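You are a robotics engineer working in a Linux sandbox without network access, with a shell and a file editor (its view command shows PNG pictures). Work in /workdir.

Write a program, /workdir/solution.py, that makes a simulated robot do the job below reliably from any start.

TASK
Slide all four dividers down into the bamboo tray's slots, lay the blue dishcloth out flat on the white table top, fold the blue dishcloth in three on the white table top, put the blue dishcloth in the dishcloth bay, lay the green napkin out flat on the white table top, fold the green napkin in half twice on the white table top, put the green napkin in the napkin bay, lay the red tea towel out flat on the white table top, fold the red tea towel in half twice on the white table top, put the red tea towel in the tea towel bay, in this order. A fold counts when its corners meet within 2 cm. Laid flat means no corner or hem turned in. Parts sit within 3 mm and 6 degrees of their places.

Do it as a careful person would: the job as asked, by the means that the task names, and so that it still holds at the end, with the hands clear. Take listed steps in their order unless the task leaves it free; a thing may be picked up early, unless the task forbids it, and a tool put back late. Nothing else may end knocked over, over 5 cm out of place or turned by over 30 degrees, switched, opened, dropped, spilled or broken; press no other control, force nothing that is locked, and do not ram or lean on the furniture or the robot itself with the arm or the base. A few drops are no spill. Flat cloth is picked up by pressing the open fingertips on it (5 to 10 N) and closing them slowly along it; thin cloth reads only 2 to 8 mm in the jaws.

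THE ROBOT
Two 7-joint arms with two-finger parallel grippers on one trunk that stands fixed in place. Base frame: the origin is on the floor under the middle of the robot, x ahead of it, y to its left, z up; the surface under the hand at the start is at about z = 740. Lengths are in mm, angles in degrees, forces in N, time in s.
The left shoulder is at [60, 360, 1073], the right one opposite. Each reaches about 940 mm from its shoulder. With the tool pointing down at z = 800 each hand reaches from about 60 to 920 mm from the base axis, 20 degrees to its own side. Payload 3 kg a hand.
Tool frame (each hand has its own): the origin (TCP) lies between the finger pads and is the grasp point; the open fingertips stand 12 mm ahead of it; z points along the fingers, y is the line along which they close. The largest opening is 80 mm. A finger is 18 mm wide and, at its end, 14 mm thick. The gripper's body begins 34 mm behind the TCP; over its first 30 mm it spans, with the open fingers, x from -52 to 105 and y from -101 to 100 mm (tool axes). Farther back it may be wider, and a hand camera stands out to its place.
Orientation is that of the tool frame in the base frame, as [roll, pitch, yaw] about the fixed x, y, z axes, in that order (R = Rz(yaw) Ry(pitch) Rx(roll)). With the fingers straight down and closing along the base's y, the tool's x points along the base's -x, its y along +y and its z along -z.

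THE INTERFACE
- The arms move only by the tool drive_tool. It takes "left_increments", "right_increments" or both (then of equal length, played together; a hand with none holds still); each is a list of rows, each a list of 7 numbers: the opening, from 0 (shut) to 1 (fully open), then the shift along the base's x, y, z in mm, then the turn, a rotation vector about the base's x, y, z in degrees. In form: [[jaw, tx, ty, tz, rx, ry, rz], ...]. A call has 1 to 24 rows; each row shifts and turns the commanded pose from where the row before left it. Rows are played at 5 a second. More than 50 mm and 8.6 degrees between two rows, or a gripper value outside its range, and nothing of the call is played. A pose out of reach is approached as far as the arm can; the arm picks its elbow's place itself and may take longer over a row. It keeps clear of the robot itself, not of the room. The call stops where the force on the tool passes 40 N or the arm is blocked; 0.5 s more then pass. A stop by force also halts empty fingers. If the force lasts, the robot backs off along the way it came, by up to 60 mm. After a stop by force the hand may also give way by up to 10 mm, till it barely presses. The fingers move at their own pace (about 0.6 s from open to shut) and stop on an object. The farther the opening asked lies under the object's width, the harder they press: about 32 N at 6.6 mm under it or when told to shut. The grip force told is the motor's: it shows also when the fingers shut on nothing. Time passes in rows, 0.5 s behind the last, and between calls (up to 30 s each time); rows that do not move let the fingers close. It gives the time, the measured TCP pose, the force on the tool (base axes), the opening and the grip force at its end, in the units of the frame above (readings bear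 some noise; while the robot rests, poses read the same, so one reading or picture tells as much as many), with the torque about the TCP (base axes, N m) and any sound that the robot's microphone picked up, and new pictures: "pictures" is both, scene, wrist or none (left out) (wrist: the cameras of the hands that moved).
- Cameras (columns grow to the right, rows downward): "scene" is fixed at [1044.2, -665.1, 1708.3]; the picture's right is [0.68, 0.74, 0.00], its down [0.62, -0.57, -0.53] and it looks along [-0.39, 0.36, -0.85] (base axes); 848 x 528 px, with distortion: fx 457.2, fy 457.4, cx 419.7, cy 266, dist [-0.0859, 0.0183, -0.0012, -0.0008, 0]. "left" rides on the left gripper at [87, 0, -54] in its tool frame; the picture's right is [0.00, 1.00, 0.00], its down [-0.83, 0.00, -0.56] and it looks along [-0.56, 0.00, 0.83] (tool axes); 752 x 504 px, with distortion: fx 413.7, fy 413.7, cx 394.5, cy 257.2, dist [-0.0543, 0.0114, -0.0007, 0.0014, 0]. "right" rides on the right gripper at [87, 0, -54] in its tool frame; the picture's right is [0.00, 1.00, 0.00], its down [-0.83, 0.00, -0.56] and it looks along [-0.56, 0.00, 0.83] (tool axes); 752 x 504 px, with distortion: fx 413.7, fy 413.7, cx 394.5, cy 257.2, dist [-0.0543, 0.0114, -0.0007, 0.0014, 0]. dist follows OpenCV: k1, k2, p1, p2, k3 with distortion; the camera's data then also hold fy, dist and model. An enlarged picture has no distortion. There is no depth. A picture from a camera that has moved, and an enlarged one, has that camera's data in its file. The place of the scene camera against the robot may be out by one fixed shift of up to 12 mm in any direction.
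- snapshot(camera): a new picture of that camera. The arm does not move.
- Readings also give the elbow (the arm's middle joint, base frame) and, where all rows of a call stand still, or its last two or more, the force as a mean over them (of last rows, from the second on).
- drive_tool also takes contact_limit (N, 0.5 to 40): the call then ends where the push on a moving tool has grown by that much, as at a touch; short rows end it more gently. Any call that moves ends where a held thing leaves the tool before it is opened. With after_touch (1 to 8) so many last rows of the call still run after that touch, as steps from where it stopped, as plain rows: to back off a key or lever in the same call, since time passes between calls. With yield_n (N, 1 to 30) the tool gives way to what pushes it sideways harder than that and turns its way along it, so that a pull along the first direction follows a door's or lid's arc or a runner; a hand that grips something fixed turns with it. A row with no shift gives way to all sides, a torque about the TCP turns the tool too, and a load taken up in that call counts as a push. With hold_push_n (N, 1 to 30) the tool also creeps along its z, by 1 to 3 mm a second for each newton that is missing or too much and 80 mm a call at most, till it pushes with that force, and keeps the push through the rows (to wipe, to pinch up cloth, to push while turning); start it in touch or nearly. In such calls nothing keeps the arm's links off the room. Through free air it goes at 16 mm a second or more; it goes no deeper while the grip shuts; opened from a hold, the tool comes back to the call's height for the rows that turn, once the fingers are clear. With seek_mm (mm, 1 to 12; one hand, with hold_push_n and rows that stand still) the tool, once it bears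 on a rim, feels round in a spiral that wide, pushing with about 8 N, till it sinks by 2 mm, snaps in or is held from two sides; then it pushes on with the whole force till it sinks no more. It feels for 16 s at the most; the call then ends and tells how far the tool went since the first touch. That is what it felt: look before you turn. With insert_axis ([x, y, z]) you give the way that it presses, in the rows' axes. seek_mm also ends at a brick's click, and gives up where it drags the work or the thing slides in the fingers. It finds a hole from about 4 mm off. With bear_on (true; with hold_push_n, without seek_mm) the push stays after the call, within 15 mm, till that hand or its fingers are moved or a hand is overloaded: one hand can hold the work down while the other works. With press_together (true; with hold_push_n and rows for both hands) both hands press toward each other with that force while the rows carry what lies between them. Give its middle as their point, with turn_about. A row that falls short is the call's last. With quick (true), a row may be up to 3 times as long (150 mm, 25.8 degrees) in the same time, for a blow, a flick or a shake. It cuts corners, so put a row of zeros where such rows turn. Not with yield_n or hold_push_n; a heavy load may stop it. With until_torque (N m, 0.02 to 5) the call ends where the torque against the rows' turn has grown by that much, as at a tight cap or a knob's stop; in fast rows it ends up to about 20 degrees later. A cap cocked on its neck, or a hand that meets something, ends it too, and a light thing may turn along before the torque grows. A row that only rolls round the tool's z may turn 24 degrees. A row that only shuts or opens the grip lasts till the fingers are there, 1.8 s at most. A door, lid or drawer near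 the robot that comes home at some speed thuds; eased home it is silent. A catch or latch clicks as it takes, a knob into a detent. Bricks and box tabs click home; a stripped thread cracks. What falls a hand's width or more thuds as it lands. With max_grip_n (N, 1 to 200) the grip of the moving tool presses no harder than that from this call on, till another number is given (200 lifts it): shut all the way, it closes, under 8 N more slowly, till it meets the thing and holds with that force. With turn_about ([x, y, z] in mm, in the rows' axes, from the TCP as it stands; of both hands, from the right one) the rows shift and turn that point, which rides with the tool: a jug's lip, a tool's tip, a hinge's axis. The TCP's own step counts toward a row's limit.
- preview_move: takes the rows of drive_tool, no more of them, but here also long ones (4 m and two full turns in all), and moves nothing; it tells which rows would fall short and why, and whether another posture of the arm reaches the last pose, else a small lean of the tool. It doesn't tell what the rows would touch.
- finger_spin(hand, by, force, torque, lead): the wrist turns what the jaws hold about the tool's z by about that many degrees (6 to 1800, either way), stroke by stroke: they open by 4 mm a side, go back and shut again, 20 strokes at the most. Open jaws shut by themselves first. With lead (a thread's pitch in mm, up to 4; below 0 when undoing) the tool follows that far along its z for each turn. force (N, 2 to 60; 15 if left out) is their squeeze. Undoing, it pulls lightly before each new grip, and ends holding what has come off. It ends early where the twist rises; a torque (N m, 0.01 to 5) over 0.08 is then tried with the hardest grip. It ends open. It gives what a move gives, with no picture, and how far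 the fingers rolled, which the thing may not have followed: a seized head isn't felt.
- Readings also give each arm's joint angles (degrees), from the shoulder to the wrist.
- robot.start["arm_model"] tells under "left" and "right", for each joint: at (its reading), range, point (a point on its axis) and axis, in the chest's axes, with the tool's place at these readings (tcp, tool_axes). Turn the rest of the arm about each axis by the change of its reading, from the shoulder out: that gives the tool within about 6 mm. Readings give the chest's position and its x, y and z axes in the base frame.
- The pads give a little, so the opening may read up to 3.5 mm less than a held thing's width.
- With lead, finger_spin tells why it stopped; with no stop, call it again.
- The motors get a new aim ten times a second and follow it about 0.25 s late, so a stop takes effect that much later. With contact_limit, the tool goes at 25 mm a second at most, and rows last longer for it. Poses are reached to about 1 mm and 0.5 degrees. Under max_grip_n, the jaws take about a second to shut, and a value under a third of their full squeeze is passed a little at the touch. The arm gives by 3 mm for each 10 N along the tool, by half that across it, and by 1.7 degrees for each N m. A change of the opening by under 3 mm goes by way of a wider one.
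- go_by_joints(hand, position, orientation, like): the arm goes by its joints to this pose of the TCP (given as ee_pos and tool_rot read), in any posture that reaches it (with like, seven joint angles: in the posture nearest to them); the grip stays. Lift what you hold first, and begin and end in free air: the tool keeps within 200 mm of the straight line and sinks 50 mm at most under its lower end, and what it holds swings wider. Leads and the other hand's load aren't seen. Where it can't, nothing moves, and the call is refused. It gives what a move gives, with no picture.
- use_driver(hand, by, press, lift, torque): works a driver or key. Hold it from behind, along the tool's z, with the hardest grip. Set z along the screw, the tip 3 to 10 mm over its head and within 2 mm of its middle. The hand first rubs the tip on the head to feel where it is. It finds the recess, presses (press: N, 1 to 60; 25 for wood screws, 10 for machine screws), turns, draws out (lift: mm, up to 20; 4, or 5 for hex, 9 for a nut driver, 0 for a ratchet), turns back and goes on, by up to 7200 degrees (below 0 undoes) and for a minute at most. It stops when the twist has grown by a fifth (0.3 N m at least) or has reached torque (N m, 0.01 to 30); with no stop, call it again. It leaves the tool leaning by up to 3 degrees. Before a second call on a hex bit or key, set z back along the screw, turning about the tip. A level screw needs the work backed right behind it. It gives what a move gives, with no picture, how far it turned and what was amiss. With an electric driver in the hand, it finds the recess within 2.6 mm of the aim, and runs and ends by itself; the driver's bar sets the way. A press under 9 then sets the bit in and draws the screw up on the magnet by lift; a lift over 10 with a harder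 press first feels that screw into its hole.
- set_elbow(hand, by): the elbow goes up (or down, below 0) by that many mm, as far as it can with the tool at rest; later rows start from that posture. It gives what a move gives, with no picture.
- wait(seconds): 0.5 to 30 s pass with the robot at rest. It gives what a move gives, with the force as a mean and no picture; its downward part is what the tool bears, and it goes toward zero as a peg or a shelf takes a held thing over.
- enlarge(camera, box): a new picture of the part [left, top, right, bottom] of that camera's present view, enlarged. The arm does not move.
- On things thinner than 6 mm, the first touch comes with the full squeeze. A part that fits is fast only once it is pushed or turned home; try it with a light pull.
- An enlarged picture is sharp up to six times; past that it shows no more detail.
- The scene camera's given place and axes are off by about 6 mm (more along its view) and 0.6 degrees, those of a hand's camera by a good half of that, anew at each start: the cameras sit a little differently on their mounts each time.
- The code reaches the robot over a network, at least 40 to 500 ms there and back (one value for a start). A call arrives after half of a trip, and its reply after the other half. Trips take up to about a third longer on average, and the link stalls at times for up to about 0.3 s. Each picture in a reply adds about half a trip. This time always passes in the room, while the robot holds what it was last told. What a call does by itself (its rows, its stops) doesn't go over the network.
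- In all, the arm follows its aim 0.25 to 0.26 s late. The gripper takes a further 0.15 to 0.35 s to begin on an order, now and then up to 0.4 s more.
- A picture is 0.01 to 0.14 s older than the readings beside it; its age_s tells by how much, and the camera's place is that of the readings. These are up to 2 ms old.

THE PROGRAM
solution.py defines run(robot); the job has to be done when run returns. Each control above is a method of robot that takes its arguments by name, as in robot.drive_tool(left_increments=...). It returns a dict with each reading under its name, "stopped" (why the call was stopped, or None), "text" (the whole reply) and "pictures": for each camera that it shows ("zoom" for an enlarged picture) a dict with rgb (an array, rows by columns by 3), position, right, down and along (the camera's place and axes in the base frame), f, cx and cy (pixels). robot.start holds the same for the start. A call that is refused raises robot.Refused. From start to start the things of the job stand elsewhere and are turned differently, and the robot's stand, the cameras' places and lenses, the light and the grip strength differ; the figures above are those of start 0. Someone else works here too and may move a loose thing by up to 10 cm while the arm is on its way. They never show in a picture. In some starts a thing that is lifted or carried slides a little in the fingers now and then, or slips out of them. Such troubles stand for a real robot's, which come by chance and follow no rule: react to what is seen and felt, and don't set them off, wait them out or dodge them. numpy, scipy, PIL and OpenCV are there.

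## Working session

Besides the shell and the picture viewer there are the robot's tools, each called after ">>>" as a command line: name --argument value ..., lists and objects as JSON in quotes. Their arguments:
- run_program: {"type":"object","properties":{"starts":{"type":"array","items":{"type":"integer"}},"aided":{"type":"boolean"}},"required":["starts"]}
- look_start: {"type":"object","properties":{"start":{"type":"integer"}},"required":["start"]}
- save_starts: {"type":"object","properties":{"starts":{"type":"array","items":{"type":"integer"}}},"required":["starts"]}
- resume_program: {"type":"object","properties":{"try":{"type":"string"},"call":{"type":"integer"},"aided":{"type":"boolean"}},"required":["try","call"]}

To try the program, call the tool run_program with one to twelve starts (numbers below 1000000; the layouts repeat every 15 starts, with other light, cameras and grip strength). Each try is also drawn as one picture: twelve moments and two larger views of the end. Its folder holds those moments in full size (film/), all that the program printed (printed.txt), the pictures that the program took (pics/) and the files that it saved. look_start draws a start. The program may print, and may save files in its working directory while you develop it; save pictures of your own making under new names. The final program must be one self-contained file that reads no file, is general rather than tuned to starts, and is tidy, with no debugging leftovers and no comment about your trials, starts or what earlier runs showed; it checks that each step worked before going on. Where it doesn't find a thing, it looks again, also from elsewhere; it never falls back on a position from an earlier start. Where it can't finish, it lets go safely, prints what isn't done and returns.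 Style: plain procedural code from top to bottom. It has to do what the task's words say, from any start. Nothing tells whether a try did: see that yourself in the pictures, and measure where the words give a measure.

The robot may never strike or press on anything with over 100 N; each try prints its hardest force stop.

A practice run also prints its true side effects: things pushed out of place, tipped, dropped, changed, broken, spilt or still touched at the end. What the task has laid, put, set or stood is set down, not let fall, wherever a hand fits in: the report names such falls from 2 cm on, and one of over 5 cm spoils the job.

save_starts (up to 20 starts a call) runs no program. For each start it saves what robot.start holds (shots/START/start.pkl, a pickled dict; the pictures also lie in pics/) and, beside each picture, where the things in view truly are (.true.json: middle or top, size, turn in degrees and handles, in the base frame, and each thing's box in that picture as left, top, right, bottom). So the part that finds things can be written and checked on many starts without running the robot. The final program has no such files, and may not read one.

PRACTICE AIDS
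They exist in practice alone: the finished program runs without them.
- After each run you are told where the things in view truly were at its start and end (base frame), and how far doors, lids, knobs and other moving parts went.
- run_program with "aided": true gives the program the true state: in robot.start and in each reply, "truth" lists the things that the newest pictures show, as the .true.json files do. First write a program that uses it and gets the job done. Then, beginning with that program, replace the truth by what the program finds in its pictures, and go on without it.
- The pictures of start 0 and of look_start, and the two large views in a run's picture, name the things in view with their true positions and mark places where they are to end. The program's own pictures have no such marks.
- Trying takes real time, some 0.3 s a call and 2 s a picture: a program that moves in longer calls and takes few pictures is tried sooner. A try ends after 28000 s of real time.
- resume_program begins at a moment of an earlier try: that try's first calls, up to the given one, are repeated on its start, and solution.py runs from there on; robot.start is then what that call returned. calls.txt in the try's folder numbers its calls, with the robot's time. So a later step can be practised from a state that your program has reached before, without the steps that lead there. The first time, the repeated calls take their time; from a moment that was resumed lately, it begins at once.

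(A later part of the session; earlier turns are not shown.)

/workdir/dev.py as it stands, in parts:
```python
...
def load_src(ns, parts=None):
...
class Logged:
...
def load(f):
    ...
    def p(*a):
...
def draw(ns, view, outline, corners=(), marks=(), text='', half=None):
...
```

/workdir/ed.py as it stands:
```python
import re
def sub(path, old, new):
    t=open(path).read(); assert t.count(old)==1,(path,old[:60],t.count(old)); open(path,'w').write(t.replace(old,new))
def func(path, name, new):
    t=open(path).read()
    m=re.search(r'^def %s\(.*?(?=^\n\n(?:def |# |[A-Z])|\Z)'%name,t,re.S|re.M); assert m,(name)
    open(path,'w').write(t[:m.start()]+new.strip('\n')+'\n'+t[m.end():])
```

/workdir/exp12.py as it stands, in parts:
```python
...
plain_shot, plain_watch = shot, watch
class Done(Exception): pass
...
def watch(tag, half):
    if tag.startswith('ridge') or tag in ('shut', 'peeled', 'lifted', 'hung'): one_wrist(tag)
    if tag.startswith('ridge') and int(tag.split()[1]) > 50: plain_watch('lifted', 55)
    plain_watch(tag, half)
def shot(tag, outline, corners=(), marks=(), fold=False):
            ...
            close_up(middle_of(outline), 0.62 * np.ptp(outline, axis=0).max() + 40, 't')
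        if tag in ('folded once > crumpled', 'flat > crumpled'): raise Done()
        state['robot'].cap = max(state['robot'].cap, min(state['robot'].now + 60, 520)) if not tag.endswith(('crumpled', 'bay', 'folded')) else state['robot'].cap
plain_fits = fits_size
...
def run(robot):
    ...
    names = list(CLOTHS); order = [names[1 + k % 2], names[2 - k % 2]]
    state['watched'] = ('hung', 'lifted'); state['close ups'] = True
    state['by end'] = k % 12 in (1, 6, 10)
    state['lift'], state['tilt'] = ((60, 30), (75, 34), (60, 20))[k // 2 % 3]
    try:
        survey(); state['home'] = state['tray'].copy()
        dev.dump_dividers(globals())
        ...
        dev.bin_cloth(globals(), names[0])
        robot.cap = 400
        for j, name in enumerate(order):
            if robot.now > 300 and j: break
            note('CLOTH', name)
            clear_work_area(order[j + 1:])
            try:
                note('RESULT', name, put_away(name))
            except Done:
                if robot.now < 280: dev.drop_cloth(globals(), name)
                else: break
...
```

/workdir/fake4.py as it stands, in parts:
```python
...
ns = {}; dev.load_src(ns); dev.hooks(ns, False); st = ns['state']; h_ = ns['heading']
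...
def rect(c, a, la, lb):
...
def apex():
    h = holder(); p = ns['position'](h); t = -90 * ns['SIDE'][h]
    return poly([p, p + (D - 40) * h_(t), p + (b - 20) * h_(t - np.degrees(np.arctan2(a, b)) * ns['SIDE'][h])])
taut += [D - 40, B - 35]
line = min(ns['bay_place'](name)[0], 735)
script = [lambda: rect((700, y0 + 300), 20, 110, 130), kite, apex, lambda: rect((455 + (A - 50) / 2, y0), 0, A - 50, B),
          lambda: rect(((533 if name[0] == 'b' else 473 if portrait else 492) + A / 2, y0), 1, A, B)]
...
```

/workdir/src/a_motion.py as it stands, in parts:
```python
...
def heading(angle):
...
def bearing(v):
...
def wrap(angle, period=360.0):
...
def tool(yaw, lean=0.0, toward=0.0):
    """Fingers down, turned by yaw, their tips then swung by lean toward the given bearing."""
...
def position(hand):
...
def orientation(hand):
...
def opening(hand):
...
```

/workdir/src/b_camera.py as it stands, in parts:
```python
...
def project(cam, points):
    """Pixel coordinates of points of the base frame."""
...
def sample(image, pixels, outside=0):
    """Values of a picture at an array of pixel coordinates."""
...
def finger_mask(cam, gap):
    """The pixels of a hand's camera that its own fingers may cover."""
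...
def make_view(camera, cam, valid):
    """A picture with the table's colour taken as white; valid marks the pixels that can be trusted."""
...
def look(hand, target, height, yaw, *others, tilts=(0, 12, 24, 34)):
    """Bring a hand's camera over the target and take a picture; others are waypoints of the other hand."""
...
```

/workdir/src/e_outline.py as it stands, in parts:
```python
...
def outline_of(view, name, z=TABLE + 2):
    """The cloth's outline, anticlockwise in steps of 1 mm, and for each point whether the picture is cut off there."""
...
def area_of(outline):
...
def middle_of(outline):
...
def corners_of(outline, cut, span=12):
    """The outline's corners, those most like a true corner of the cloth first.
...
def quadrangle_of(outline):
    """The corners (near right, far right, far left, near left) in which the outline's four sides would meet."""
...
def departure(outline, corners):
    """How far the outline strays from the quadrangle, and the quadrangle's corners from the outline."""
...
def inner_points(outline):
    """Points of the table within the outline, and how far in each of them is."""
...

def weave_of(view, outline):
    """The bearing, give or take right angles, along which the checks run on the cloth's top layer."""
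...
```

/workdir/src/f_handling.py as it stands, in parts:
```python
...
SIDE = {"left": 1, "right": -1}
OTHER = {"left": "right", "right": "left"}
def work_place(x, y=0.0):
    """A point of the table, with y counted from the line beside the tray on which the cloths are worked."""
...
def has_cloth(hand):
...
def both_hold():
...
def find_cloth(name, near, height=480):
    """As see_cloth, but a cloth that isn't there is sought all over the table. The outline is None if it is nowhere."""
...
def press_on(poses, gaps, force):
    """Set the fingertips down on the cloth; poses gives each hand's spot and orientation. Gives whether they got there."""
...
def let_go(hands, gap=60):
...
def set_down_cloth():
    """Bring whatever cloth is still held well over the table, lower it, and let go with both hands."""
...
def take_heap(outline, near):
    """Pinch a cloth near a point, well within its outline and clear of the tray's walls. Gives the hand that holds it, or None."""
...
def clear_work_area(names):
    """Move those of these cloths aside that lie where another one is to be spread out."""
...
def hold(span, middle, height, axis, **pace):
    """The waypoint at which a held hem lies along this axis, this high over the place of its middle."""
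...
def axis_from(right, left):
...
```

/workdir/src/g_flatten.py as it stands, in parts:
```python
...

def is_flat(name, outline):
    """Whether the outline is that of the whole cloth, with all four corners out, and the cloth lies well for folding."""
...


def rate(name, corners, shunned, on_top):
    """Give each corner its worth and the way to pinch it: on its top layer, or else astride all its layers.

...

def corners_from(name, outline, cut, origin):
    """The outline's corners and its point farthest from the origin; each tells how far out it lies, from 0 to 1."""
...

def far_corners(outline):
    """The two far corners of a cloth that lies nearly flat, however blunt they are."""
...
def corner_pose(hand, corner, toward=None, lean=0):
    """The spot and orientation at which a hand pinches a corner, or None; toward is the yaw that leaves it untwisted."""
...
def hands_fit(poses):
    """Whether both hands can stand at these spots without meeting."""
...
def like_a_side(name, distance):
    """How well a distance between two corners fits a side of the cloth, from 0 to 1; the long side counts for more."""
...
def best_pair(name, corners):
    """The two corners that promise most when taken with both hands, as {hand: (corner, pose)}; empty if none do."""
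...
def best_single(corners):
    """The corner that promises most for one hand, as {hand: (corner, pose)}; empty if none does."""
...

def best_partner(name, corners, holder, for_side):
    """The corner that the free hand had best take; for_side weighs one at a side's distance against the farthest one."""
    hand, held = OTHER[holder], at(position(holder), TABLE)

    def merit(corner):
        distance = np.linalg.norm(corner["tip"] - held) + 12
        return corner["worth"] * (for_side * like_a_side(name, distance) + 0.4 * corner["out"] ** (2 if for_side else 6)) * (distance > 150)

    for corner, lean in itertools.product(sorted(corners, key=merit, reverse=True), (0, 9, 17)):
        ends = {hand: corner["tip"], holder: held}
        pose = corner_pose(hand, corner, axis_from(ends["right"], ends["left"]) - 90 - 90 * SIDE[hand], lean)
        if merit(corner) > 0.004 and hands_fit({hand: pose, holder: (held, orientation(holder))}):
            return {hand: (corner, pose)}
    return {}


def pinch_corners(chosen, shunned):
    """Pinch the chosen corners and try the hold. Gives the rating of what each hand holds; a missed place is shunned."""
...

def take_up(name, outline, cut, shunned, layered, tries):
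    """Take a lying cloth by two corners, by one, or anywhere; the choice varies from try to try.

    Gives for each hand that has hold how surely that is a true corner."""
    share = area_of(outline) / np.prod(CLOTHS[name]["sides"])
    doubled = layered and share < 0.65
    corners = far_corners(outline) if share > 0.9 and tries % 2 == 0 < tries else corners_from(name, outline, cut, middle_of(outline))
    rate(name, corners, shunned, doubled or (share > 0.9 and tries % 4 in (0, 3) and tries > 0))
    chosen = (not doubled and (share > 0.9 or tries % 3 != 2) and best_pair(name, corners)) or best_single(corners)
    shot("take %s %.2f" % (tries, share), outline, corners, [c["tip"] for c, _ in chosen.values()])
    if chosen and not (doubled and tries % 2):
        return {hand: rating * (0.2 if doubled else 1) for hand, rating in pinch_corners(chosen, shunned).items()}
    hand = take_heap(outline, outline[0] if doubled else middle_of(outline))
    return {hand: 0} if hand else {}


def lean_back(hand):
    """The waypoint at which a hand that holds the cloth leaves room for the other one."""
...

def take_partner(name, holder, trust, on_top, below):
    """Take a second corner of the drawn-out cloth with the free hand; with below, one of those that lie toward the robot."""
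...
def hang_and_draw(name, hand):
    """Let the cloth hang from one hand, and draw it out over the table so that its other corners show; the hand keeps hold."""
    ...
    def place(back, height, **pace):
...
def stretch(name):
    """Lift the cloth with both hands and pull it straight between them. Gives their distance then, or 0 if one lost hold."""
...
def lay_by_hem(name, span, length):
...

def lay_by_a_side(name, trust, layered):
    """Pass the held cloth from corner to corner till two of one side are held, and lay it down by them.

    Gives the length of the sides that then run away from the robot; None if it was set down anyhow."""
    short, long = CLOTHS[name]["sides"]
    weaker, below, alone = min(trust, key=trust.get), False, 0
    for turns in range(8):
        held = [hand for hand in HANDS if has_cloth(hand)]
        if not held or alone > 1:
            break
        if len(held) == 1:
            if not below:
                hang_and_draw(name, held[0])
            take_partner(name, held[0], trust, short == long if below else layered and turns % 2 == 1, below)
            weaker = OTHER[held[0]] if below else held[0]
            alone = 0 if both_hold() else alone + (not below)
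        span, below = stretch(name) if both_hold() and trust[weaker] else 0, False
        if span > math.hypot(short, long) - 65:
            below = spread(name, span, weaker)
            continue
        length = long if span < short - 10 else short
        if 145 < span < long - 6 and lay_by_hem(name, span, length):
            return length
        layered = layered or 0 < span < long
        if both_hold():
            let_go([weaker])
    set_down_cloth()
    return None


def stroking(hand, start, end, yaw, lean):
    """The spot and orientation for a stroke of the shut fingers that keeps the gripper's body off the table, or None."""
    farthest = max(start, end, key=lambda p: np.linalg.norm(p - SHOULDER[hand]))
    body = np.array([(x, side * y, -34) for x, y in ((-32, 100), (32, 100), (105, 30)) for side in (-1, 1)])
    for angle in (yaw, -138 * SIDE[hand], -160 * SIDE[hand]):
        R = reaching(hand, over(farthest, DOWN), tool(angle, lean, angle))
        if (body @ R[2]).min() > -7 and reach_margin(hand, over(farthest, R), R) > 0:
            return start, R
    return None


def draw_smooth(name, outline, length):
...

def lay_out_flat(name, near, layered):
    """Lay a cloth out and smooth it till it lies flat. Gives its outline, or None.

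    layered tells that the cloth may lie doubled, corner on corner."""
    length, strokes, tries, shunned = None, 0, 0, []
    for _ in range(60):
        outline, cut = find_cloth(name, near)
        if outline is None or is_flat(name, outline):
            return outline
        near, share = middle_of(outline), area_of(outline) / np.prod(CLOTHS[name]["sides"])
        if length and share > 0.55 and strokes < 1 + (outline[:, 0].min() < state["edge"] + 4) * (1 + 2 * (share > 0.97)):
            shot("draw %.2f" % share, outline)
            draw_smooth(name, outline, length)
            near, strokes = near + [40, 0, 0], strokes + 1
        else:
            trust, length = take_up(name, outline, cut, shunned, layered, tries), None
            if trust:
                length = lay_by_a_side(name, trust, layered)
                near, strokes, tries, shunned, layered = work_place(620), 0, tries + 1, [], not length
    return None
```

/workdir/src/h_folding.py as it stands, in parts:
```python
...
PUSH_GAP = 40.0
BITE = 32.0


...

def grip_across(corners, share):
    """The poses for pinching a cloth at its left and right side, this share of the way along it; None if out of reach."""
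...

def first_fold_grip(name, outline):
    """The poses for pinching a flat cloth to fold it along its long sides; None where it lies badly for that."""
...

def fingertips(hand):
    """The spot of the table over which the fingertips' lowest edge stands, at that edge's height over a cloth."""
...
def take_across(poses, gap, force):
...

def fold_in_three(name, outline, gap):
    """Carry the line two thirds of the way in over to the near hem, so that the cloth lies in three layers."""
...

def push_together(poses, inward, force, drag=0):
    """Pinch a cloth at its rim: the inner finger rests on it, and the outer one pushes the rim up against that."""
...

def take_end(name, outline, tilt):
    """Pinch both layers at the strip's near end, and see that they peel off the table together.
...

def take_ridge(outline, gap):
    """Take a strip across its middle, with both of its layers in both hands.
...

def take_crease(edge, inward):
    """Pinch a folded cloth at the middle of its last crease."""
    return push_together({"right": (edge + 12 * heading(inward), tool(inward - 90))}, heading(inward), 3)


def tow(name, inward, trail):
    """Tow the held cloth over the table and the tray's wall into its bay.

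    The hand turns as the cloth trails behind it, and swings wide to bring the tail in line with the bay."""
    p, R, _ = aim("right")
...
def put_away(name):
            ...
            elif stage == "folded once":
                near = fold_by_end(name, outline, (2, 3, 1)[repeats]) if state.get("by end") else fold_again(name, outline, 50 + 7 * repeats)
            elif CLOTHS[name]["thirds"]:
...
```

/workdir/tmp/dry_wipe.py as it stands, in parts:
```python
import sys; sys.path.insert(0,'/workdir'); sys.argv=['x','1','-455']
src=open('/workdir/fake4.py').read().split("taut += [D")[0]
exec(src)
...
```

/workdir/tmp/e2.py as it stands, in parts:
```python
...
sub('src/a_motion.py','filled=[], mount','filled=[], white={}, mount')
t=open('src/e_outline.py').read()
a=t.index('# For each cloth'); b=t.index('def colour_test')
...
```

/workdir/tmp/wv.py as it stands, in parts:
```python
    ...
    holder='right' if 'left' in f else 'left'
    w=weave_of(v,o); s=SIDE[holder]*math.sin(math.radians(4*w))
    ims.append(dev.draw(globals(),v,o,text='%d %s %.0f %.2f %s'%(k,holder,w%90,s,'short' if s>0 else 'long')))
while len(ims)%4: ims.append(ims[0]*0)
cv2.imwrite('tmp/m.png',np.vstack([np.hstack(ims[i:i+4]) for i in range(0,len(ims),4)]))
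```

View /workdir/tmp/m.png

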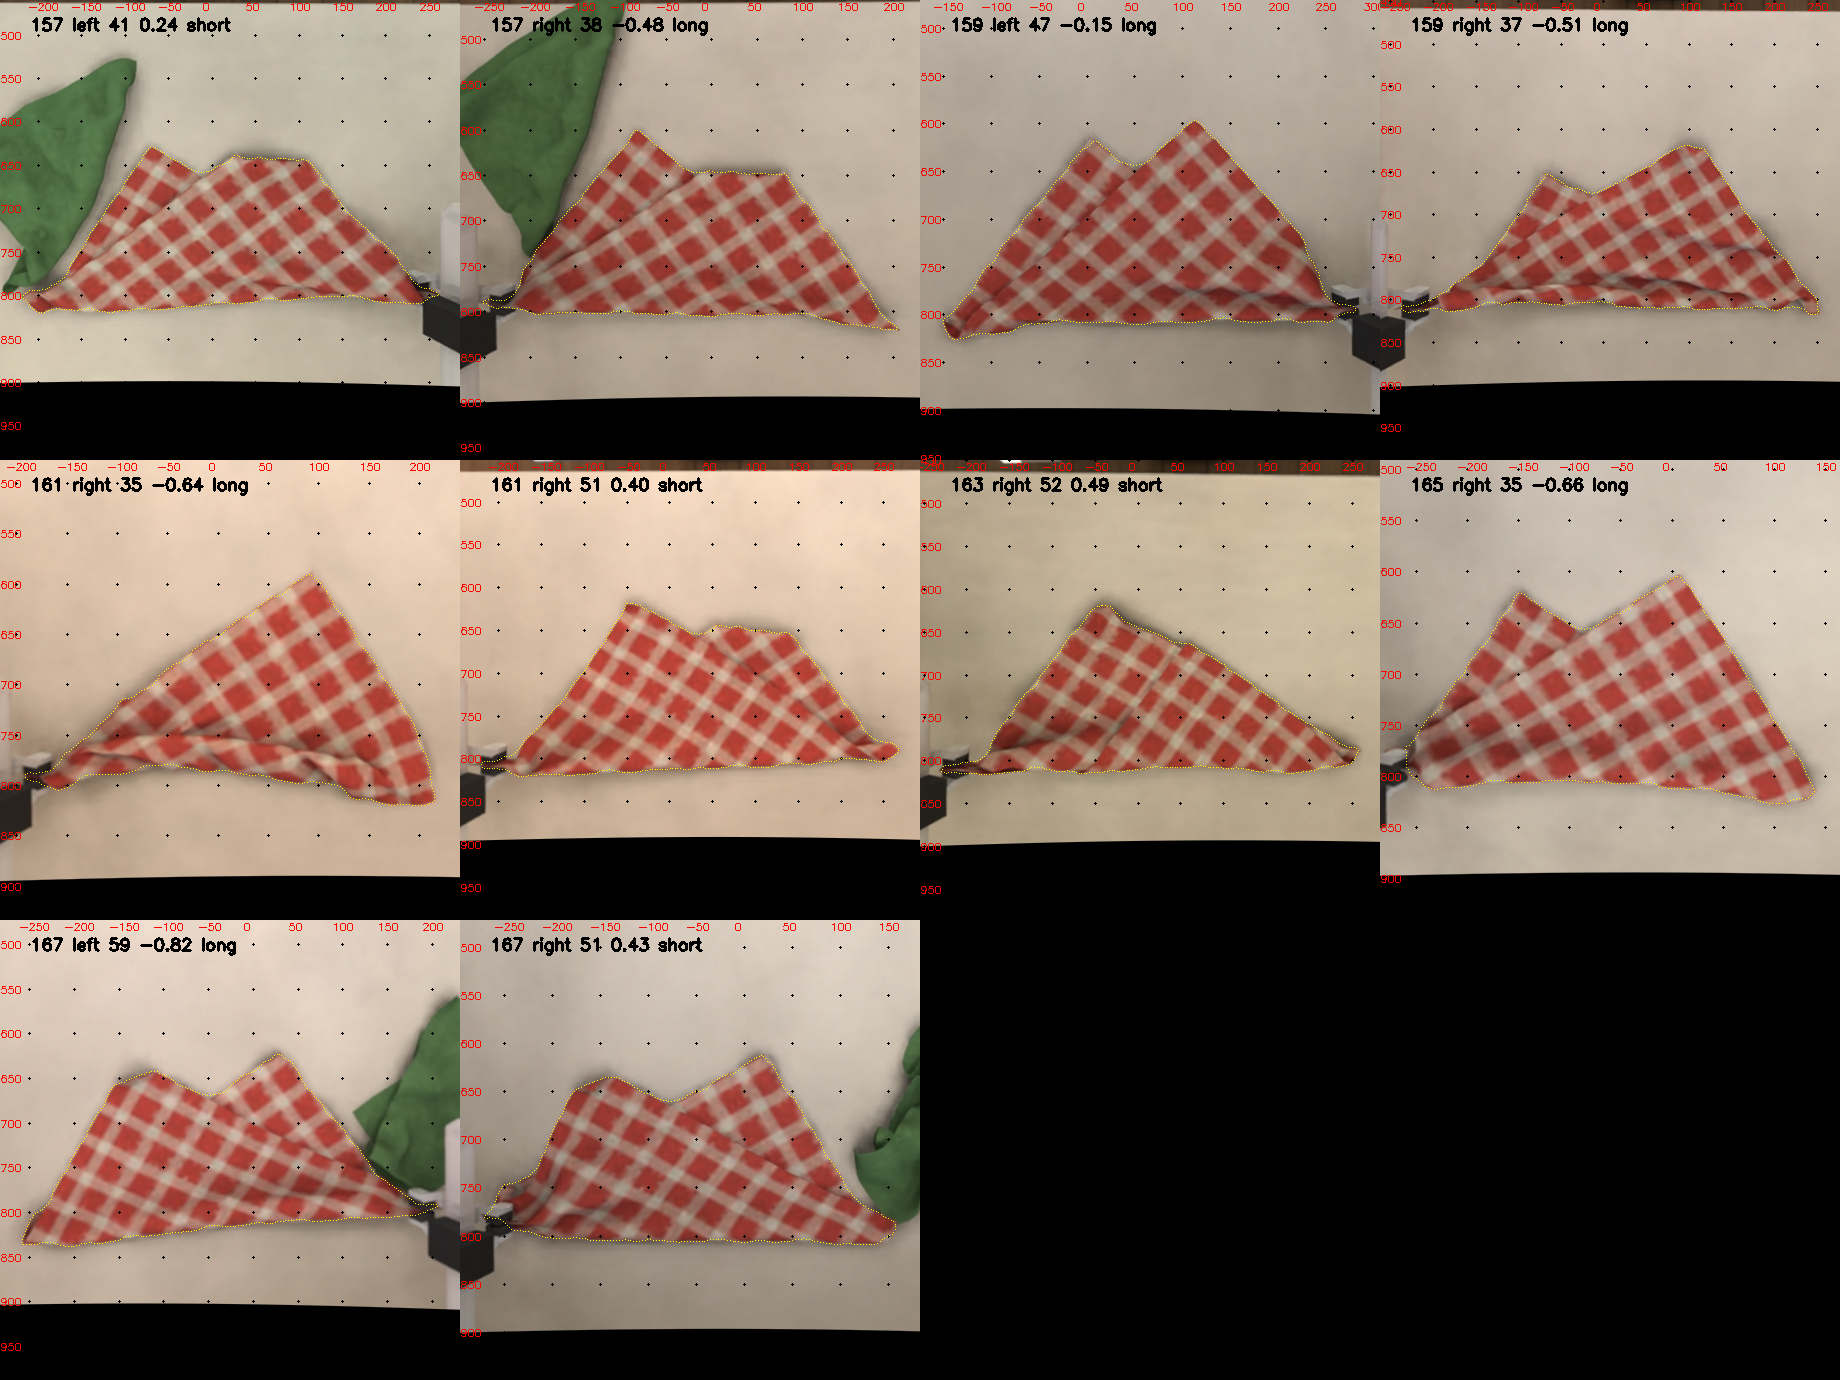

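```bash
cd /workdir && cat > tmp/e3.py <<'E'
import sys; sys.path.insert(0,'/workdir')
from ed import *
func('src/e_outline.py','weave_of','''
def weave_of(view, outline, place):
    """The bearing, give or take right angles, along which the cloth's checks run near a place."""
    points, depths = inner_points(outline)
    points = points[np.argsort(np.linalg.norm(points - place, axis=1) + 1000 * (depths < 7))[:900]] + 2 * UP
    shade = [sample(view["logs"], project(view, points + 3 * heading(angle)))[:, 1] for angle in (0, 180, 90, 270)]
    slopes = shade[0] - shade[1] + 1j * (shade[2] - shade[3])
    return np.angle((slopes ** 4 / (np.abs(slopes) ** 2 + 1e-9)).sum(), deg=True) / 4
''')
sub('tmp/wv.py',"""    w=weave_of(v,o); s=SIDE[holder]*math.sin(math.radians(4*w))
    ims.append(dev.draw(globals(),v,o,text='%d %s %.0f %.2f %s'%(k,holder,w%90,s,'short' if s>0 else 'long')))
""","""    w=weave_of(v,o,middle_of(o)); ims.append(np.zeros((9,9,3),np.uint8))
    print(k,holder,round(w%90),[(round(q['tip'][1]),round(q['rating'],2),round(wrap(weave_of(v,o,q['tip'])-w,90))) for q in sorted(corners_from('red tea towel',o,c,np.array([3700,0,0.])),key=lambda q:q['tip'][1]) if q['tip'][0]<700])
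""")
E
python3 tmp/e3.py; python3 tmp/wv.py | sed 's/np.float64//g'
```

```text
157 left 41 [(-70, 0.97, 11), (-69, 0.08, 10), (27, 0.01, 0), (108, 0.06, -2)]
157 right 36 [(-83, 0.98, 16), (-82, 0.08, 16), (81, 0.14, 2)]
159 left 45 [(9, 0.9, 4), (113, 0.99, -4), (113, 0.08, -4)]
159 right 35 [(-68, 0.89, 13), (96, 0.03, -1), (98, 0.08, -1), (117, 0.04, -1)]
161 right 34 [(91, 0.93, 0), (91, 0.08, 0)]
161 right 53 [(-51, 0.87, 6), (-48, 0.08, 5), (138, 0.05, -16)]
163 right 53 [(-39, 0.08, 2), (-37, 0.33, 2)]
165 right 36 [(-149, 0.99, 15), (6, 0.08, -1), (7, 0.92, -1)]
167 left 58 [(28, 0.67, -22), (28, 0.08, -22)]
167 right 54 [(17, 0.91, -21), (17, 0.08, -21)]
```

```bash
cd /workdir && cat > tmp/e4.py <<'E'
import sys; sys.path.insert(0,'/workdir')
from ed import *
G='src/g_flatten.py'; H='src/h_folding.py'
func(G,'far_corners','''
def blunt_corners(outline):
    """The four corners of a cloth that lies nearly flat; the bluntest has the best rating."""
    corners = quadrangle_of(outline)
    tips = outline[np.linalg.norm(outline[:, None] - corners, axis=2).argmin(0)]
    bluntest = np.linalg.norm(tips - corners, axis=1).argmax()
    return [{"tip": tip, "inward": bearing(middle_of(outline) - tip), "angle": 88, "rating": 1.0 if k == bluntest else 0.5, "out": 1.0}
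            for k, tip in enumerate(tips)]
''')
func(G,'best_partner','''
def best_partner(name, corners, holder, for_side):
    """The corner that the free hand had best take; for_side is the rating over which one at a side's distance beats the farthest."""
    hand, held = OTHER[holder], at(position(holder), TABLE)

    def merit(corner):
        distance = np.linalg.norm(corner["tip"] - held) + 12
        return corner["worth"] * ((corner["rating"] > for_side) * like_a_side(name, distance) + 0.3 * corner["out"] ** 10) * (distance > 150)

    for corner, lean in itertools.product(sorted(corners, key=merit, reverse=True), (0, 9, 17)):
        ends = {hand: corner["tip"], holder: held}
        pose = corner_pose(hand, corner, axis_from(ends["right"], ends["left"]) - 90 - 90 * SIDE[hand], lean)
        if merit(corner) > 0.001 and hands_fit({hand: pose, holder: (held, orientation(holder))}):
            return {hand: (corner, pose)}
    return {}
''')
func(G,'take_up','''
def take_up(name, outline, cut, shunned, layered, tries):
    """Take a lying cloth by two corners, by one, or anywhere; the choice varies from try to try.

    Gives for each hand that has hold how surely that is a true corner."""
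    share = area_of(outline) / np.prod(CLOTHS[name]["sides"])
    doubled = layered and share < 0.65
    corners = blunt_corners(outline) if has_dog_ear(name, outline) else corners_from(name, outline, cut, middle_of(outline))
    rate(name, corners, shunned, doubled or (share > 0.9 and tries % 3 == 0 < tries))
    chosen = (not doubled and tries % 5 != 4 and best_pair(name, corners)) or best_single(corners)
    shot("take %s %.2f" % (tries, share), outline, corners, [c["tip"] for c, _ in chosen.values()])
    if chosen and not (doubled and tries % 2):
        return {hand: rating * (0.2 if doubled else 1) for hand, rating in pinch_corners(chosen, shunned).items()}
    hand = take_heap(outline, outline[0] if doubled else middle_of(outline))
    return {hand: 0} if hand else {}
''')
sub(G,'''def rate(name, corners''','''def has_dog_ear(name, outline):
    """Whether the cloth lies spread out with no more than the tip of a corner turned in."""
    return area_of(outline) > 0.97 * np.prod(CLOTHS[name]["sides"]) and 8.5 < departure(outline, quadrangle_of(outline))[1] < 19


def rate(name, corners''')
func(G,'take_partner','''
def corner_of_tail(name, outline, cut, holder, shunned, on_top):
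    """The corner to take of a cloth that was drawn out by one hand, as best_partner gives it."""
    held, (short, long) = at(position(holder), TABLE), CLOTHS[name]["sides"]
    corners = rate(name, corners_from(name, outline, cut, held), shunned, on_top)
    by_corner = np.linalg.norm(outline - held, axis=1).max() > 0.8 * math.hypot(short, long)
    for corner in corners:
        if by_corner and CLOTHS[name]["beside"] and corner["out"] > 0.97:
            k = np.linalg.norm(outline - corner["tip"], axis=1).argmin() + CLOTHS[name]["beside"] * SIDE[holder]
            tip = outline[k % len(outline)]
            corner.update(tip=tip, inward=bearing(held - tip), gap=44, depth=24 + 5 * len(shunned), rating=0.01, beside=True)
    return best_partner(name, corners, holder, 0.72 if by_corner and short == long else 1)


def corner_of_flap(name, view, outline, cut, holder, shunned):
    """The corner to take of a cloth that was spread out double: that of its upper flap, as far as the checks tell."""
    held, (short, long) = at(position(holder), TABLE), CLOTHS[name]["sides"]
    outward = SPREAD_AXIS[holder] + 90
    corners = [corner for aside in (-22, 22) for corner in corners_from(name, outline, cut, held - 3000 * heading(outward + aside))
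               if (corner["tip"] - held) @ heading(outward) > 90]
    for corner in rate(name, corners, shunned, short == long):
        corner["out"] = 0.85
        if short < long:
            change = wrap(weave_of(view, outline, corner["tip"]) - weave_of(view, outline, middle_of(outline)), 90)
            corner["worth"] *= 0.02 + math.exp(-(change / 6) ** 2)
    return best_partner(name, corners, holder, -1)


def take_partner(name, holder, on_top, spread_out):
    """Take a second corner of the drawn-out or spread-out cloth with the free hand. Gives the corner, or None."""
    hand, shunned = OTHER[holder], []
    while len(shunned) < 4 and has_cloth(holder):
        view = look(hand, (590, position(holder)[1] + 270 * SIDE[hand]), 480, -180 * SIDE[hand], lean_back(holder))
        outline, cut = outline_of(view, name)
        if outline is None:
            break
        if spread_out:
            chosen = corner_of_flap(name, view, outline, cut, holder, shunned)
        else:
            chosen = corner_of_tail(name, outline, cut, holder, shunned, on_top)
        shot("%s %s" % ("apex" if spread_out else "partner", "B" if chosen and "beside" in chosen[hand][0] else on_top), outline, corners_of(outline, cut, CLOTHS[name]["leg"]), [c["tip"] for c, _ in chosen.values()])
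        if not chosen:
            break
        if pinch_corners(chosen, shunned):
            return chosen[hand][0]
    return None
''')
func(G,'spread','''
def spread(name, span, holder):
    """Draw the hanging cloth out toward the far side, so that its lower corners show; only one hand keeps hold."""
    height, axis = min(CLOTHS[name]["sides"][1], 290) - 20, SPREAD_AXIS[holder]
    go(hold(span, work_place(530), height + 20, axis, speed=200), hold(span, work_place(530), height, axis, rows=2),
       hold(span, work_place(715), 36, axis, speed=200), hold(span, work_place(765), 12, axis, speed=150))
    spread_out = both_hold()
    if spread_out:
        let_go([OTHER[holder]])
    return spread_out
''')
sub(G,'''def is_flat(name, outline):''','''SPREAD_AXIS = {"left": 90, "right": 72}


def is_flat(name, outline):''')
func(G,'lay_by_a_side','''
def lay_by_a_side(name, trust, layered):
    """Pass the held cloth from corner to corner till two of one side are held, and lay it down by them.

    Gives the length of the sides that then run away from the robot; None if it was set down anyhow."""
    short, long = CLOTHS[name]["sides"]
    weaker, spread_out, alone = min(trust, key=trust.get), False, 0
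    for turns in range(8):
        held = [hand for hand in HANDS if has_cloth(hand)]
        if not held or alone > 1:
            break
        if len(held) == 1:
            if not spread_out:
                hang_and_draw(name, held[0])
            corner = take_partner(name, held[0], layered and turns % 2 == 1, spread_out)
            trust[OTHER[held[0]]] = 1
            weaker = OTHER[held[0]] if spread_out or "beside" in (corner or {}) else held[0]
            alone = 0 if corner else alone + (not spread_out)
        span, spread_out = stretch(name) if both_hold() and trust[weaker] else 0, False
        if span > long + 8:
            spread_out = spread(name, span, OTHER[weaker])
            continue
        length = long if span < short - 10 else short
        if 145 < span < long - 6 and lay_by_hem(name, span, length):
            return length
        layered = layered or 0 < span < long
        if both_hold():
            let_go([weaker])
    set_down_cloth()
    return None


def lay_again(name, outline, length):
    """Lift a nearly flat cloth along its near hem, so that it hangs smooth, and lay it down anew. Gives whether it was laid."""
    right, left = (outline[(outline @ heading(angle)).argmin()] for angle in (45, -45))
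    ahead = 60 * heading(axis_from(right, left) - 90)
    line = take_across(grip_across(np.array([right, right + ahead, left + ahead, left]), 1 / 2), CLOTHS[name]["gap"], 8)
    span = stretch(name) if line else 0
    if span and lay_by_hem(name, span, length):
        return True
    set_down_cloth()
    return False
''')
func(G,'lay_out_flat','''
def lay_out_flat(name, near, layered):
    """Lay a cloth out and smooth it till it lies flat. Gives its outline, or None.

    layered tells that the cloth may lie doubled, corner on corner."""
    length, strokes, again, tries, shunned = None, 0, 0, 0, []
    for _ in range(60):
        outline, cut = find_cloth(name, near)
        if outline is None or is_flat(name, outline):
            return outline
        near, share = middle_of(outline), area_of(outline) / np.prod(CLOTHS[name]["sides"])
        overhangs = outline[:, 0].min() < state["edge"] + 4
        if length and share > 0.55 and strokes < 1 + overhangs * (1 + 2 * (share > 0.9)):
            shot("draw %.2f" % share, outline)
            draw_smooth(name, outline, length)
            near, strokes = near + [40, 0, 0], strokes + 1
        elif length and share > 0.8 and again < 2 and not overhangs and not has_dog_ear(name, outline):
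            shot("again %.2f" % share, outline)
            length = length if lay_again(name, outline, length) else None
            near, strokes, again = work_place(620), 0, again + 1
        else:
            trust, length = take_up(name, outline, cut, shunned, layered, tries), None
            if trust:
                length = lay_by_a_side(name, trust, layered)
                near, strokes, again, tries, shunned, layered = work_place(620), 0, 0, tries + 1, [], not length
    return None
''')
# move the across grip to the handling part, drop the by-end variant
t=open(H).read()
a=t.index('def grip_across'); b=t.index('def first_fold_grip'); g1=t[a:b]; t=t[:a]+t[b:]
a=t.index('def fingertips'); b=t.index('def fold_in_three'); g2=t[a:b]; t=t[:a]+t[b:]
a=t.index('def take_end'); b=t.index('def take_ridge'); t=t[:a]+t[b:]
a=t.index('def push_together'); b=t.index('def take_ridge'); t=t[:a]+t[b:]
t=t.replace('BITE = 32.0\n','').replace('fold_by_end(name, outline, (2, 3, 1)[repeats]) if state.get("by end") else ','')
open(H,'w').write(t)
open('src/f_handling.py','a').write('\n\n'+g1+g2.rstrip('\n')+'\n')
func(H,'take_crease','''
def take_crease(edge, inward):
    """Pinch a folded cloth at the middle of its last crease: the inner finger rests on it, and the outer one pushes it up."""
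    if press_on({"right": (edge + 12 * heading(inward), tool(inward - 90))}, {"right": PUSH_GAP}, 3):
        steps = ((0, PUSH_GAP - 5, 1), (14, 0, 7), (16, 0, 1), (16, 0, 2))
        go(*[way("right", aim("right")[0] + shift * heading(inward), jaw=jaw, rows=rows) for shift, jaw, rows in steps], hold_push_n=3)
    note("pushed", position("right")[2], opening("right"), state["reply"]["stopped"])
    return has_cloth("right")
''')
E
python3 tmp/e4.py; cat tmp/seq.py
```

```text
import sys,re,glob
for run in sys.argv[1:]:
  for f in sorted(glob.glob('runs/%s_start*/notes.txt'%run)):
    out=[]
    for l in open(f):
        m=re.match(r'\[(\d+) (\d+)\] (.*)',l)
        if not m: continue
        t,s=int(m[2]),m[3]
        if s.startswith('CLOTH'): out.append('\n   %s@%d:'%(s.split()[1][0].upper(),t))
        elif s.startswith('shot'):
            w=s.split()
            if w[2]=='take': out.append('T'+w[4])
            elif w[2]=='partner': out.append('p'+w[3][0])
            elif w[2]=='apex': out.append('a')
            elif w[2]=='draw': out.append('D'+w[3])
            elif '>' in w: out.append('<%s@%d>'%(' '.join(w[w.index('>')+1:w.index('area')]) if 'area' in w else 'None',t))
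        elif s.startswith('stretched'): out.append('s%s'%s.split()[2])
        elif s.startswith('covered'): out.append('c%s'%s.split()[1])
        elif s.startswith('drawn'): out.append('+')
    print(f.split('/')[1],' '.join(out))
```

```bash
cd /workdir && cat > tmp/e5.py <<'E'
import sys; sys.path.insert(0,'/workdir')
from ed import *
sub('tmp/seq.py',"            elif w[2]=='draw'","            elif w[2]=='again': out.append('A'+w[3])\n            elif w[2]=='draw'")
t=open('exp12.py').read()
t=t.replace("if tag in ('folded once > crumpled', 'flat > crumpled'): raise Done()","if tag in ('folded once > crumpled', 'flat > crumpled', 'folded once > folded'): raise Done()")
t=t.replace("min(state['robot'].now + 60, 520)","min(state['robot'].now + 60, 680)")
t=t.replace("    state['by end'] = k % 12 in (1, 6, 10)\n","")
t=t.replace("((60, 30), (75, 34), (60, 20))[k // 2 % 3]","((60, 30), (48, 24))[k // 2 % 2]")
t=t.replace("        robot.cap = 400\n","        clear_work_area(names[1:])\n        robot.cap = 560\n").replace("            clear_work_area(order[j + 1:])\n","")
t=t.replace("robot.now > 300 and j","robot.now > 450 and j").replace("robot.now < 280","robot.now < 430")
t=t.replace("    if tag.startswith('ridge') and int(tag.split()[1]) > 50: plain_watch('lifted', 55)\n","").replace("('hung', 'lifted'); state","(); state")
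open('exp12.py','w').write(t)
t=open('fake4.py').read()
t=t.replace("t = -90 * ns['SIDE'][h]\n","t = ns['SPREAD_AXIS'][h] - 90 - 90 * ns['SIDE'][h]\n")
t=t.replace("taut += [D - 40, B - 35]","taut += [D - 40, B - 35, B - 20]; ns['weave_of'] = lambda *a: 0")
t=t.replace("kite, apex, lambda: rect((455 + (A - 50) / 2, y0), 0, A - 50, B),","kite, apex, lambda: rect((455 + (A - 50) / 2, y0), 0, A - 50, B), lambda: rect((490 + (A - 25) / 2, y0), 0, A - 25, B), lambda: rect((455 + (A - 50) / 2, y0), 0, A - 50, B),")
t=t.replace("p + (b - 20) * h_(t - np.degrees(np.arctan2(a, b))","p + (B - 25) * h_(t - np.degrees(np.arctan2(A, B))")
open('fake4.py','w').write(t)
E
python3 tmp/e5.py; for a in "1 -505" "2 -555" "2 -455 p" "0 -505"; do python3 fake4.py $a 2>&1 | grep -vE "pinch|held|covered|across" | cut -c1-170; done
```

```text
[ 0] shot 1 take 0 0.23 area 14295 at [700. 300.] [110. 130. 110. 130.] [0.6 0.8]
[ 0] shot 2 partner False area 22477 at [740.9  -9.5] [134.1 331.5 134.1 331.5] [ 66.4 109.2]
[ 0] stretched 227 313 [2.0, 2.0] taut
[ 0] shot 3 apex False area 24940 at [708.   18.2] [166.  313.6 170.1  77.8] [38.3  1.1]
[ 0] stretched 202 215 [2.0, 2.0] taut
[ 0] shot 4 draw 0.80 area 49996 at [555.   0.] [200. 250. 200. 250.] [0.6 0.8]
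[ 0] drawn 850 0 {'left': array([91.,  2.,  0.]), 'right': array([91., -2.,  0.])} None
[ 0] shot 5 again 0.90 area 56246 at [602.5   0. ] [225. 250. 225. 250.] [0.6 0.8]
[ 0] stretched 227 230 [2.0, 2.0] taut
[ 0] shot 6 draw 0.80 area 49996 at [555.   0.] [200. 250. 200. 250.] [0.6 0.8]
[ 0] drawn 850 0 {'left': array([91.,  2.,  0.]), 'right': array([91., -2.,  0.])} None
[ 0] shot 7 crumpled > flat area 62496 at [617.   0.] [250. 250. 250. 250.] [0.6 0.8]
[ 0] down [[2.0, [0, 0, 7.0]], [2.0, [0, 0, 7.0]]] 
[ 0] shot 8 flat > folded once area 31245 at [665.  20.] [125. 250. 125. 250.] [0.6 0.8]
   lean left (38, array([625.,  60., 818.])) take_ridge
[ 0] ridge 60 [2.0, 2.0] [ 0.1 -0.1 60. ] [-0.  0.  9.] None
   lean left (34, array([625.,  60., 831.])) fold_again
[ 0] down [[2.0, [0, 0, 7.0]], [2.0, [0, 0, 7.0]]] 
[ 0] shot 9 folded once > folded area 15621 at [607.5   0. ] [125. 125. 125. 125.] [0.6 0.8]
[ 0] pushed 761.0 2.0 None
[ 0] shot 10 folded > in its bay area 15621 at [ 725. -505.] [125. 125. 125. 125.] [0.6 0.8]
in its bay [683.6, -505.0, 1046.4] [ 752. -505.  740.    0.    0.    0.]
[ 0] shot 1 take 0 0.15 area 14295 at [700. 250.] [110. 130. 110. 130.] [0.6 0.8]
   lean left (36, array([ 609., -259., 1231.])) hang_and_draw
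   lean left (36, array([ 609., -259., 1231.])) hang_and_draw
   lean left (33, array([ 616., -227., 1197.])) hang_and_draw
[ 0] shot 2 partner False area 30367 at [733.5  -9.7] [139.9 430.1 139.9 430.1] [ 69.9 119. ]
[ 0] stretched 406 412 [2.0, 2.0] taut
[ 0] shot 3 apex False area 40880 at [671.1 -19.4] [197.5 410.3 197.5 410.3] [ 98.7 161. ]
[ 0] stretched 332 335 [2.0, 2.0] taut
[ 0] shot 4 draw 0.81 area 77696 at [560. -50.] [210. 370. 210. 370.] [0.6 0.8]
[ 0] drawn 850 0 {'left': array([91.,  2.,  0.]), 'right': array([91., -2.,  0.])} None
[ 0] shot 5 again 0.90 area 86946 at [607.5 -50. ] [235. 370. 235. 370.] [0.6 0.8]
[ 0] stretched 347 350 [2.0, 2.0] taut
[ 0] shot 6 draw 0.81 area 77696 at [560. -50.] [210. 370. 210. 370.] [0.6 0.8]
[ 0] drawn 850 0 {'left': array([91.,  2.,  0.]), 'right': array([91., -2.,  0.])} None
[ 0] shot 7 crumpled > flat area 96195 at [622. -50.] [260. 370. 260. 370.] [0.6 0.8]
   lean left (36, array([863.,   6., 879.])) fold_once
   lean left (31, array([854.,  14., 866.])) lay_crease
[ 0] down [[2.0, [0, 0, 7.0]], [2.0, [0, 0, 7.0]]] 
[ 0] shot 8 flat > folded once area 48095 at [665. -30.] [130. 370. 130. 370.] [0.6 0.8]
   lean left (38, array([623.,  12., 818.])) take_ridge
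[ 0] ridge 60 [2.0, 2.0] [ 0. -0. 60.] [ 0. -0.  9.] None
   lean left (35, array([623.,  12., 836.])) fold_again
[ 0] down [[2.0, [0, 0, 7.0]], [2.0, [0, 0, 7.0]]] 
[ 0] shot 9 folded once > folded area 24046 at [577.5 -50. ] [185. 130. 185. 130.] [0.6 0.8]
[ 0] pushed 761.0 2.0 None
[ 0] shot 10 folded > in its bay area 24046 at [ 735. -555.] [130. 185. 130. 185.] [0.6 0.8]
in its bay [693.6, -555.0, 1046.4] [ 585. -555.  740.    0.    0.    0.]
[ 0] shot 1 take 0 0.15 area 14295 at [700. 350.] [110. 130. 110. 130.] [0.6 0.8]
[ 0] shot 2 partner False area 30367 at [733.5  90.3] [139.9 430.1 139.9 430.1] [ 69.9 119. ]
[ 0] stretched 406 412 [2.0, 2.0] taut
[ 0] shot 3 apex False area 39627 at [673.9  79.5] [191.5 410.3 191.5 410.3] [ 95.3 156.7]
[ 0] stretched 222 225 [2.0, 2.0] taut
   lean right (40, array([ 880.,  -62., 1120.])) lay_by_hem
   lean right (31, array([ 853.,  -62., 1105.])) lay_by_hem
[ 0] shot 4 draw 0.86 area 83196 at [615.  50.] [320. 260. 320. 260.] [0.6 0.8]
[ 0] drawn 850 0 {'left': array([82.,  2.,  0.]), 'right': array([82., -2.,  0.])} None
[ 0] shot 5 again 0.93 area 89696 at [662.5  50. ] [345. 260. 345. 260.] [0.6 0.8]
[ 0] stretched 237 240 [2.0, 2.0] taut
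   lean right (38, array([ 880.,  -70., 1120.])) lay_by_hem
[ 0] shot 6 draw 0.86 area 83196 at [615.  50.] [320. 260. 320. 260.] [0.6 0.8]
[ 0] drawn 850 0 {'left': array([82.,  2.,  0.]), 'right': array([82., -2.,  0.])} None
[ 0] shot 7 crumpled > flat area 96196 at [658.  50.] [370. 260. 370. 260.] [0.6 0.8]
[ 0] down [[2.0, [0, 0, 7.0]], [2.0, [0, 0, 7.0]]] 
[ 0] shot 8 flat > folded once area 48095 at [665.  70.] [130. 370. 130. 370.] [0.6 0.8]
   lean left (38, array([623., 112., 818.])) take_ridge
[ 0] ridge 60 [2.0, 2.0] [ 0. -0. 60.] [ 0. -0.  9.] None
   lean left (35, array([623., 112., 836.])) fold_again
[ 0] down [[2.0, [0, 0, 7.0]], [2.0, [0, 0, 7.0]]] 
[ 0] shot 9 folded once > folded area 24046 at [577.5  50. ] [185. 130. 185. 130.] [0.6 0.8]
[ 0] pushed 761.0 2.0 None
[ 0] shot 10 folded > in its bay area 24046 at [ 735. -455.] [130. 185. 130. 185.] [0.6 0.8]
in its bay [693.6, -455.0, 1046.4] [ 585. -455.  740.    0.    0.    0.]
[ 0] shot 1 take 0 0.23 area 14295 at [700. 300.] [110. 130. 110. 130.] [0.6 0.8]
[ 0] shot 2 partner False area 22477 at [740.9  -9.5] [134.1 331.5 134.1 331.5] [ 66.4 109.2]
[ 0] stretched 227 313 [2.0, 2.0] taut
[ 0] shot 3 apex False area 24940 at [708.   18.2] [166.  313.6 170.1  77.8] [38.3  1.1]
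[ 0] stretched 200 215 [2.0, 2.0] taut
[ 0] shot 4 draw 0.80 area 49996 at [555.   0.] [200. 250. 200. 250.] [0.6 0.8]
[ 0] drawn 850 0 {'left': array([128.3,   2. ,   0. ]), 'right': array([128.3,  -2. ,   0. ])} None
[ 0] shot 5 again 0.90 area 56246 at [602.5   0. ] [225. 250. 225. 250.] [0.6 0.8]
[ 0] stretched 227 230 [2.0, 2.0] taut
[ 0] shot 6 draw 0.80 area 49996 at [555.   0.] [200. 250. 200. 250.] [0.6 0.8]
[ 0] drawn 850 0 {'left': array([128.3,   2. ,   0. ]), 'right': array([128.3,  -2. ,   0. ])} None
[ 0] shot 7 crumpled > flat area 62496 at [658.  -0.] [250. 250. 250. 250.] [0.6 0.8]
[ 0] down [[2.0, [0, 0, 7.0]], [2.0, [0, 0, 7.0]]] 
[ 0] shot 8 flat > folded area 21246 at [575.   0.] [ 85. 250.  85. 250.] [0.6 0.8]
[ 0] shot 9 folded > in its bay area 21246 at [ 575. -505.] [ 85. 250.  85. 250.] [0.6 0.8]
in its bay [533.6, -505.0, 1046.4] [ 752. -505.  740.    0.    0.    0.]
```

```bash
cd /workdir && cat > tmp/bs.py <<'E'
import sys,glob,re,json; sys.path.insert(0,'/workdir')
import dev; dev.load_src(globals())
state.update(edge=460., filled=[],white={},tray=np.array([752,-555,740,0,0,0.])); state['way round']=1
ims=[]
for k in (156,158,160,164,166):
  for f in sorted(glob.glob('runs/037_start%d/pics/*t.png'%k)):
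    cam=dev.load(f)
    if not(1205<cam['position'][2]<1235 and 580<cam['position'][0]<600 and cam['along'][2]<-.98): continue
    v=make_view('x',cam,~finger_mask(cam,80)); o,c=outline_of(v,'green napkin')
    if o is None or area_of(o)>40000: continue
    holder='right' if 'left' in f else 'left'
    y=cam['position'][1]+270*SIDE[holder]
    if np.linalg.norm(o-[710,y,742],axis=1).min()>25 or o[(o[:,1]*SIDE[holder]).argmax(),0]>760: continue
    R=tool(-102*SIDE[holder],20,-102*SIDE[holder])
    state['reply']={holder+'_ee_pos':[710,y,778],holder+'_tool_rot':Rotation.from_matrix(R).as_euler('xyz',degrees=True)}
    ch=corner_of_tail('green napkin',o,c,holder,[],False)
    ims.append(cv2.resize(dev.draw(globals(),v,o,corners_of(o,c),[p[0] for _,p in ch.values()],text='%d %s %.0f'%(k,['beside' in q for q,_ in ch.values()],np.linalg.norm(o-[710,y,742],axis=1).max())),(320,320)))
while len(ims)%5: ims.append(ims[0]*0)
cv2.imwrite('tmp/m.png',np.vstack([np.hstack(ims[i:i+5]) for i in range(0,len(ims),5)]))
E
python3 tmp/bs.py
```

```text
(no output)
```

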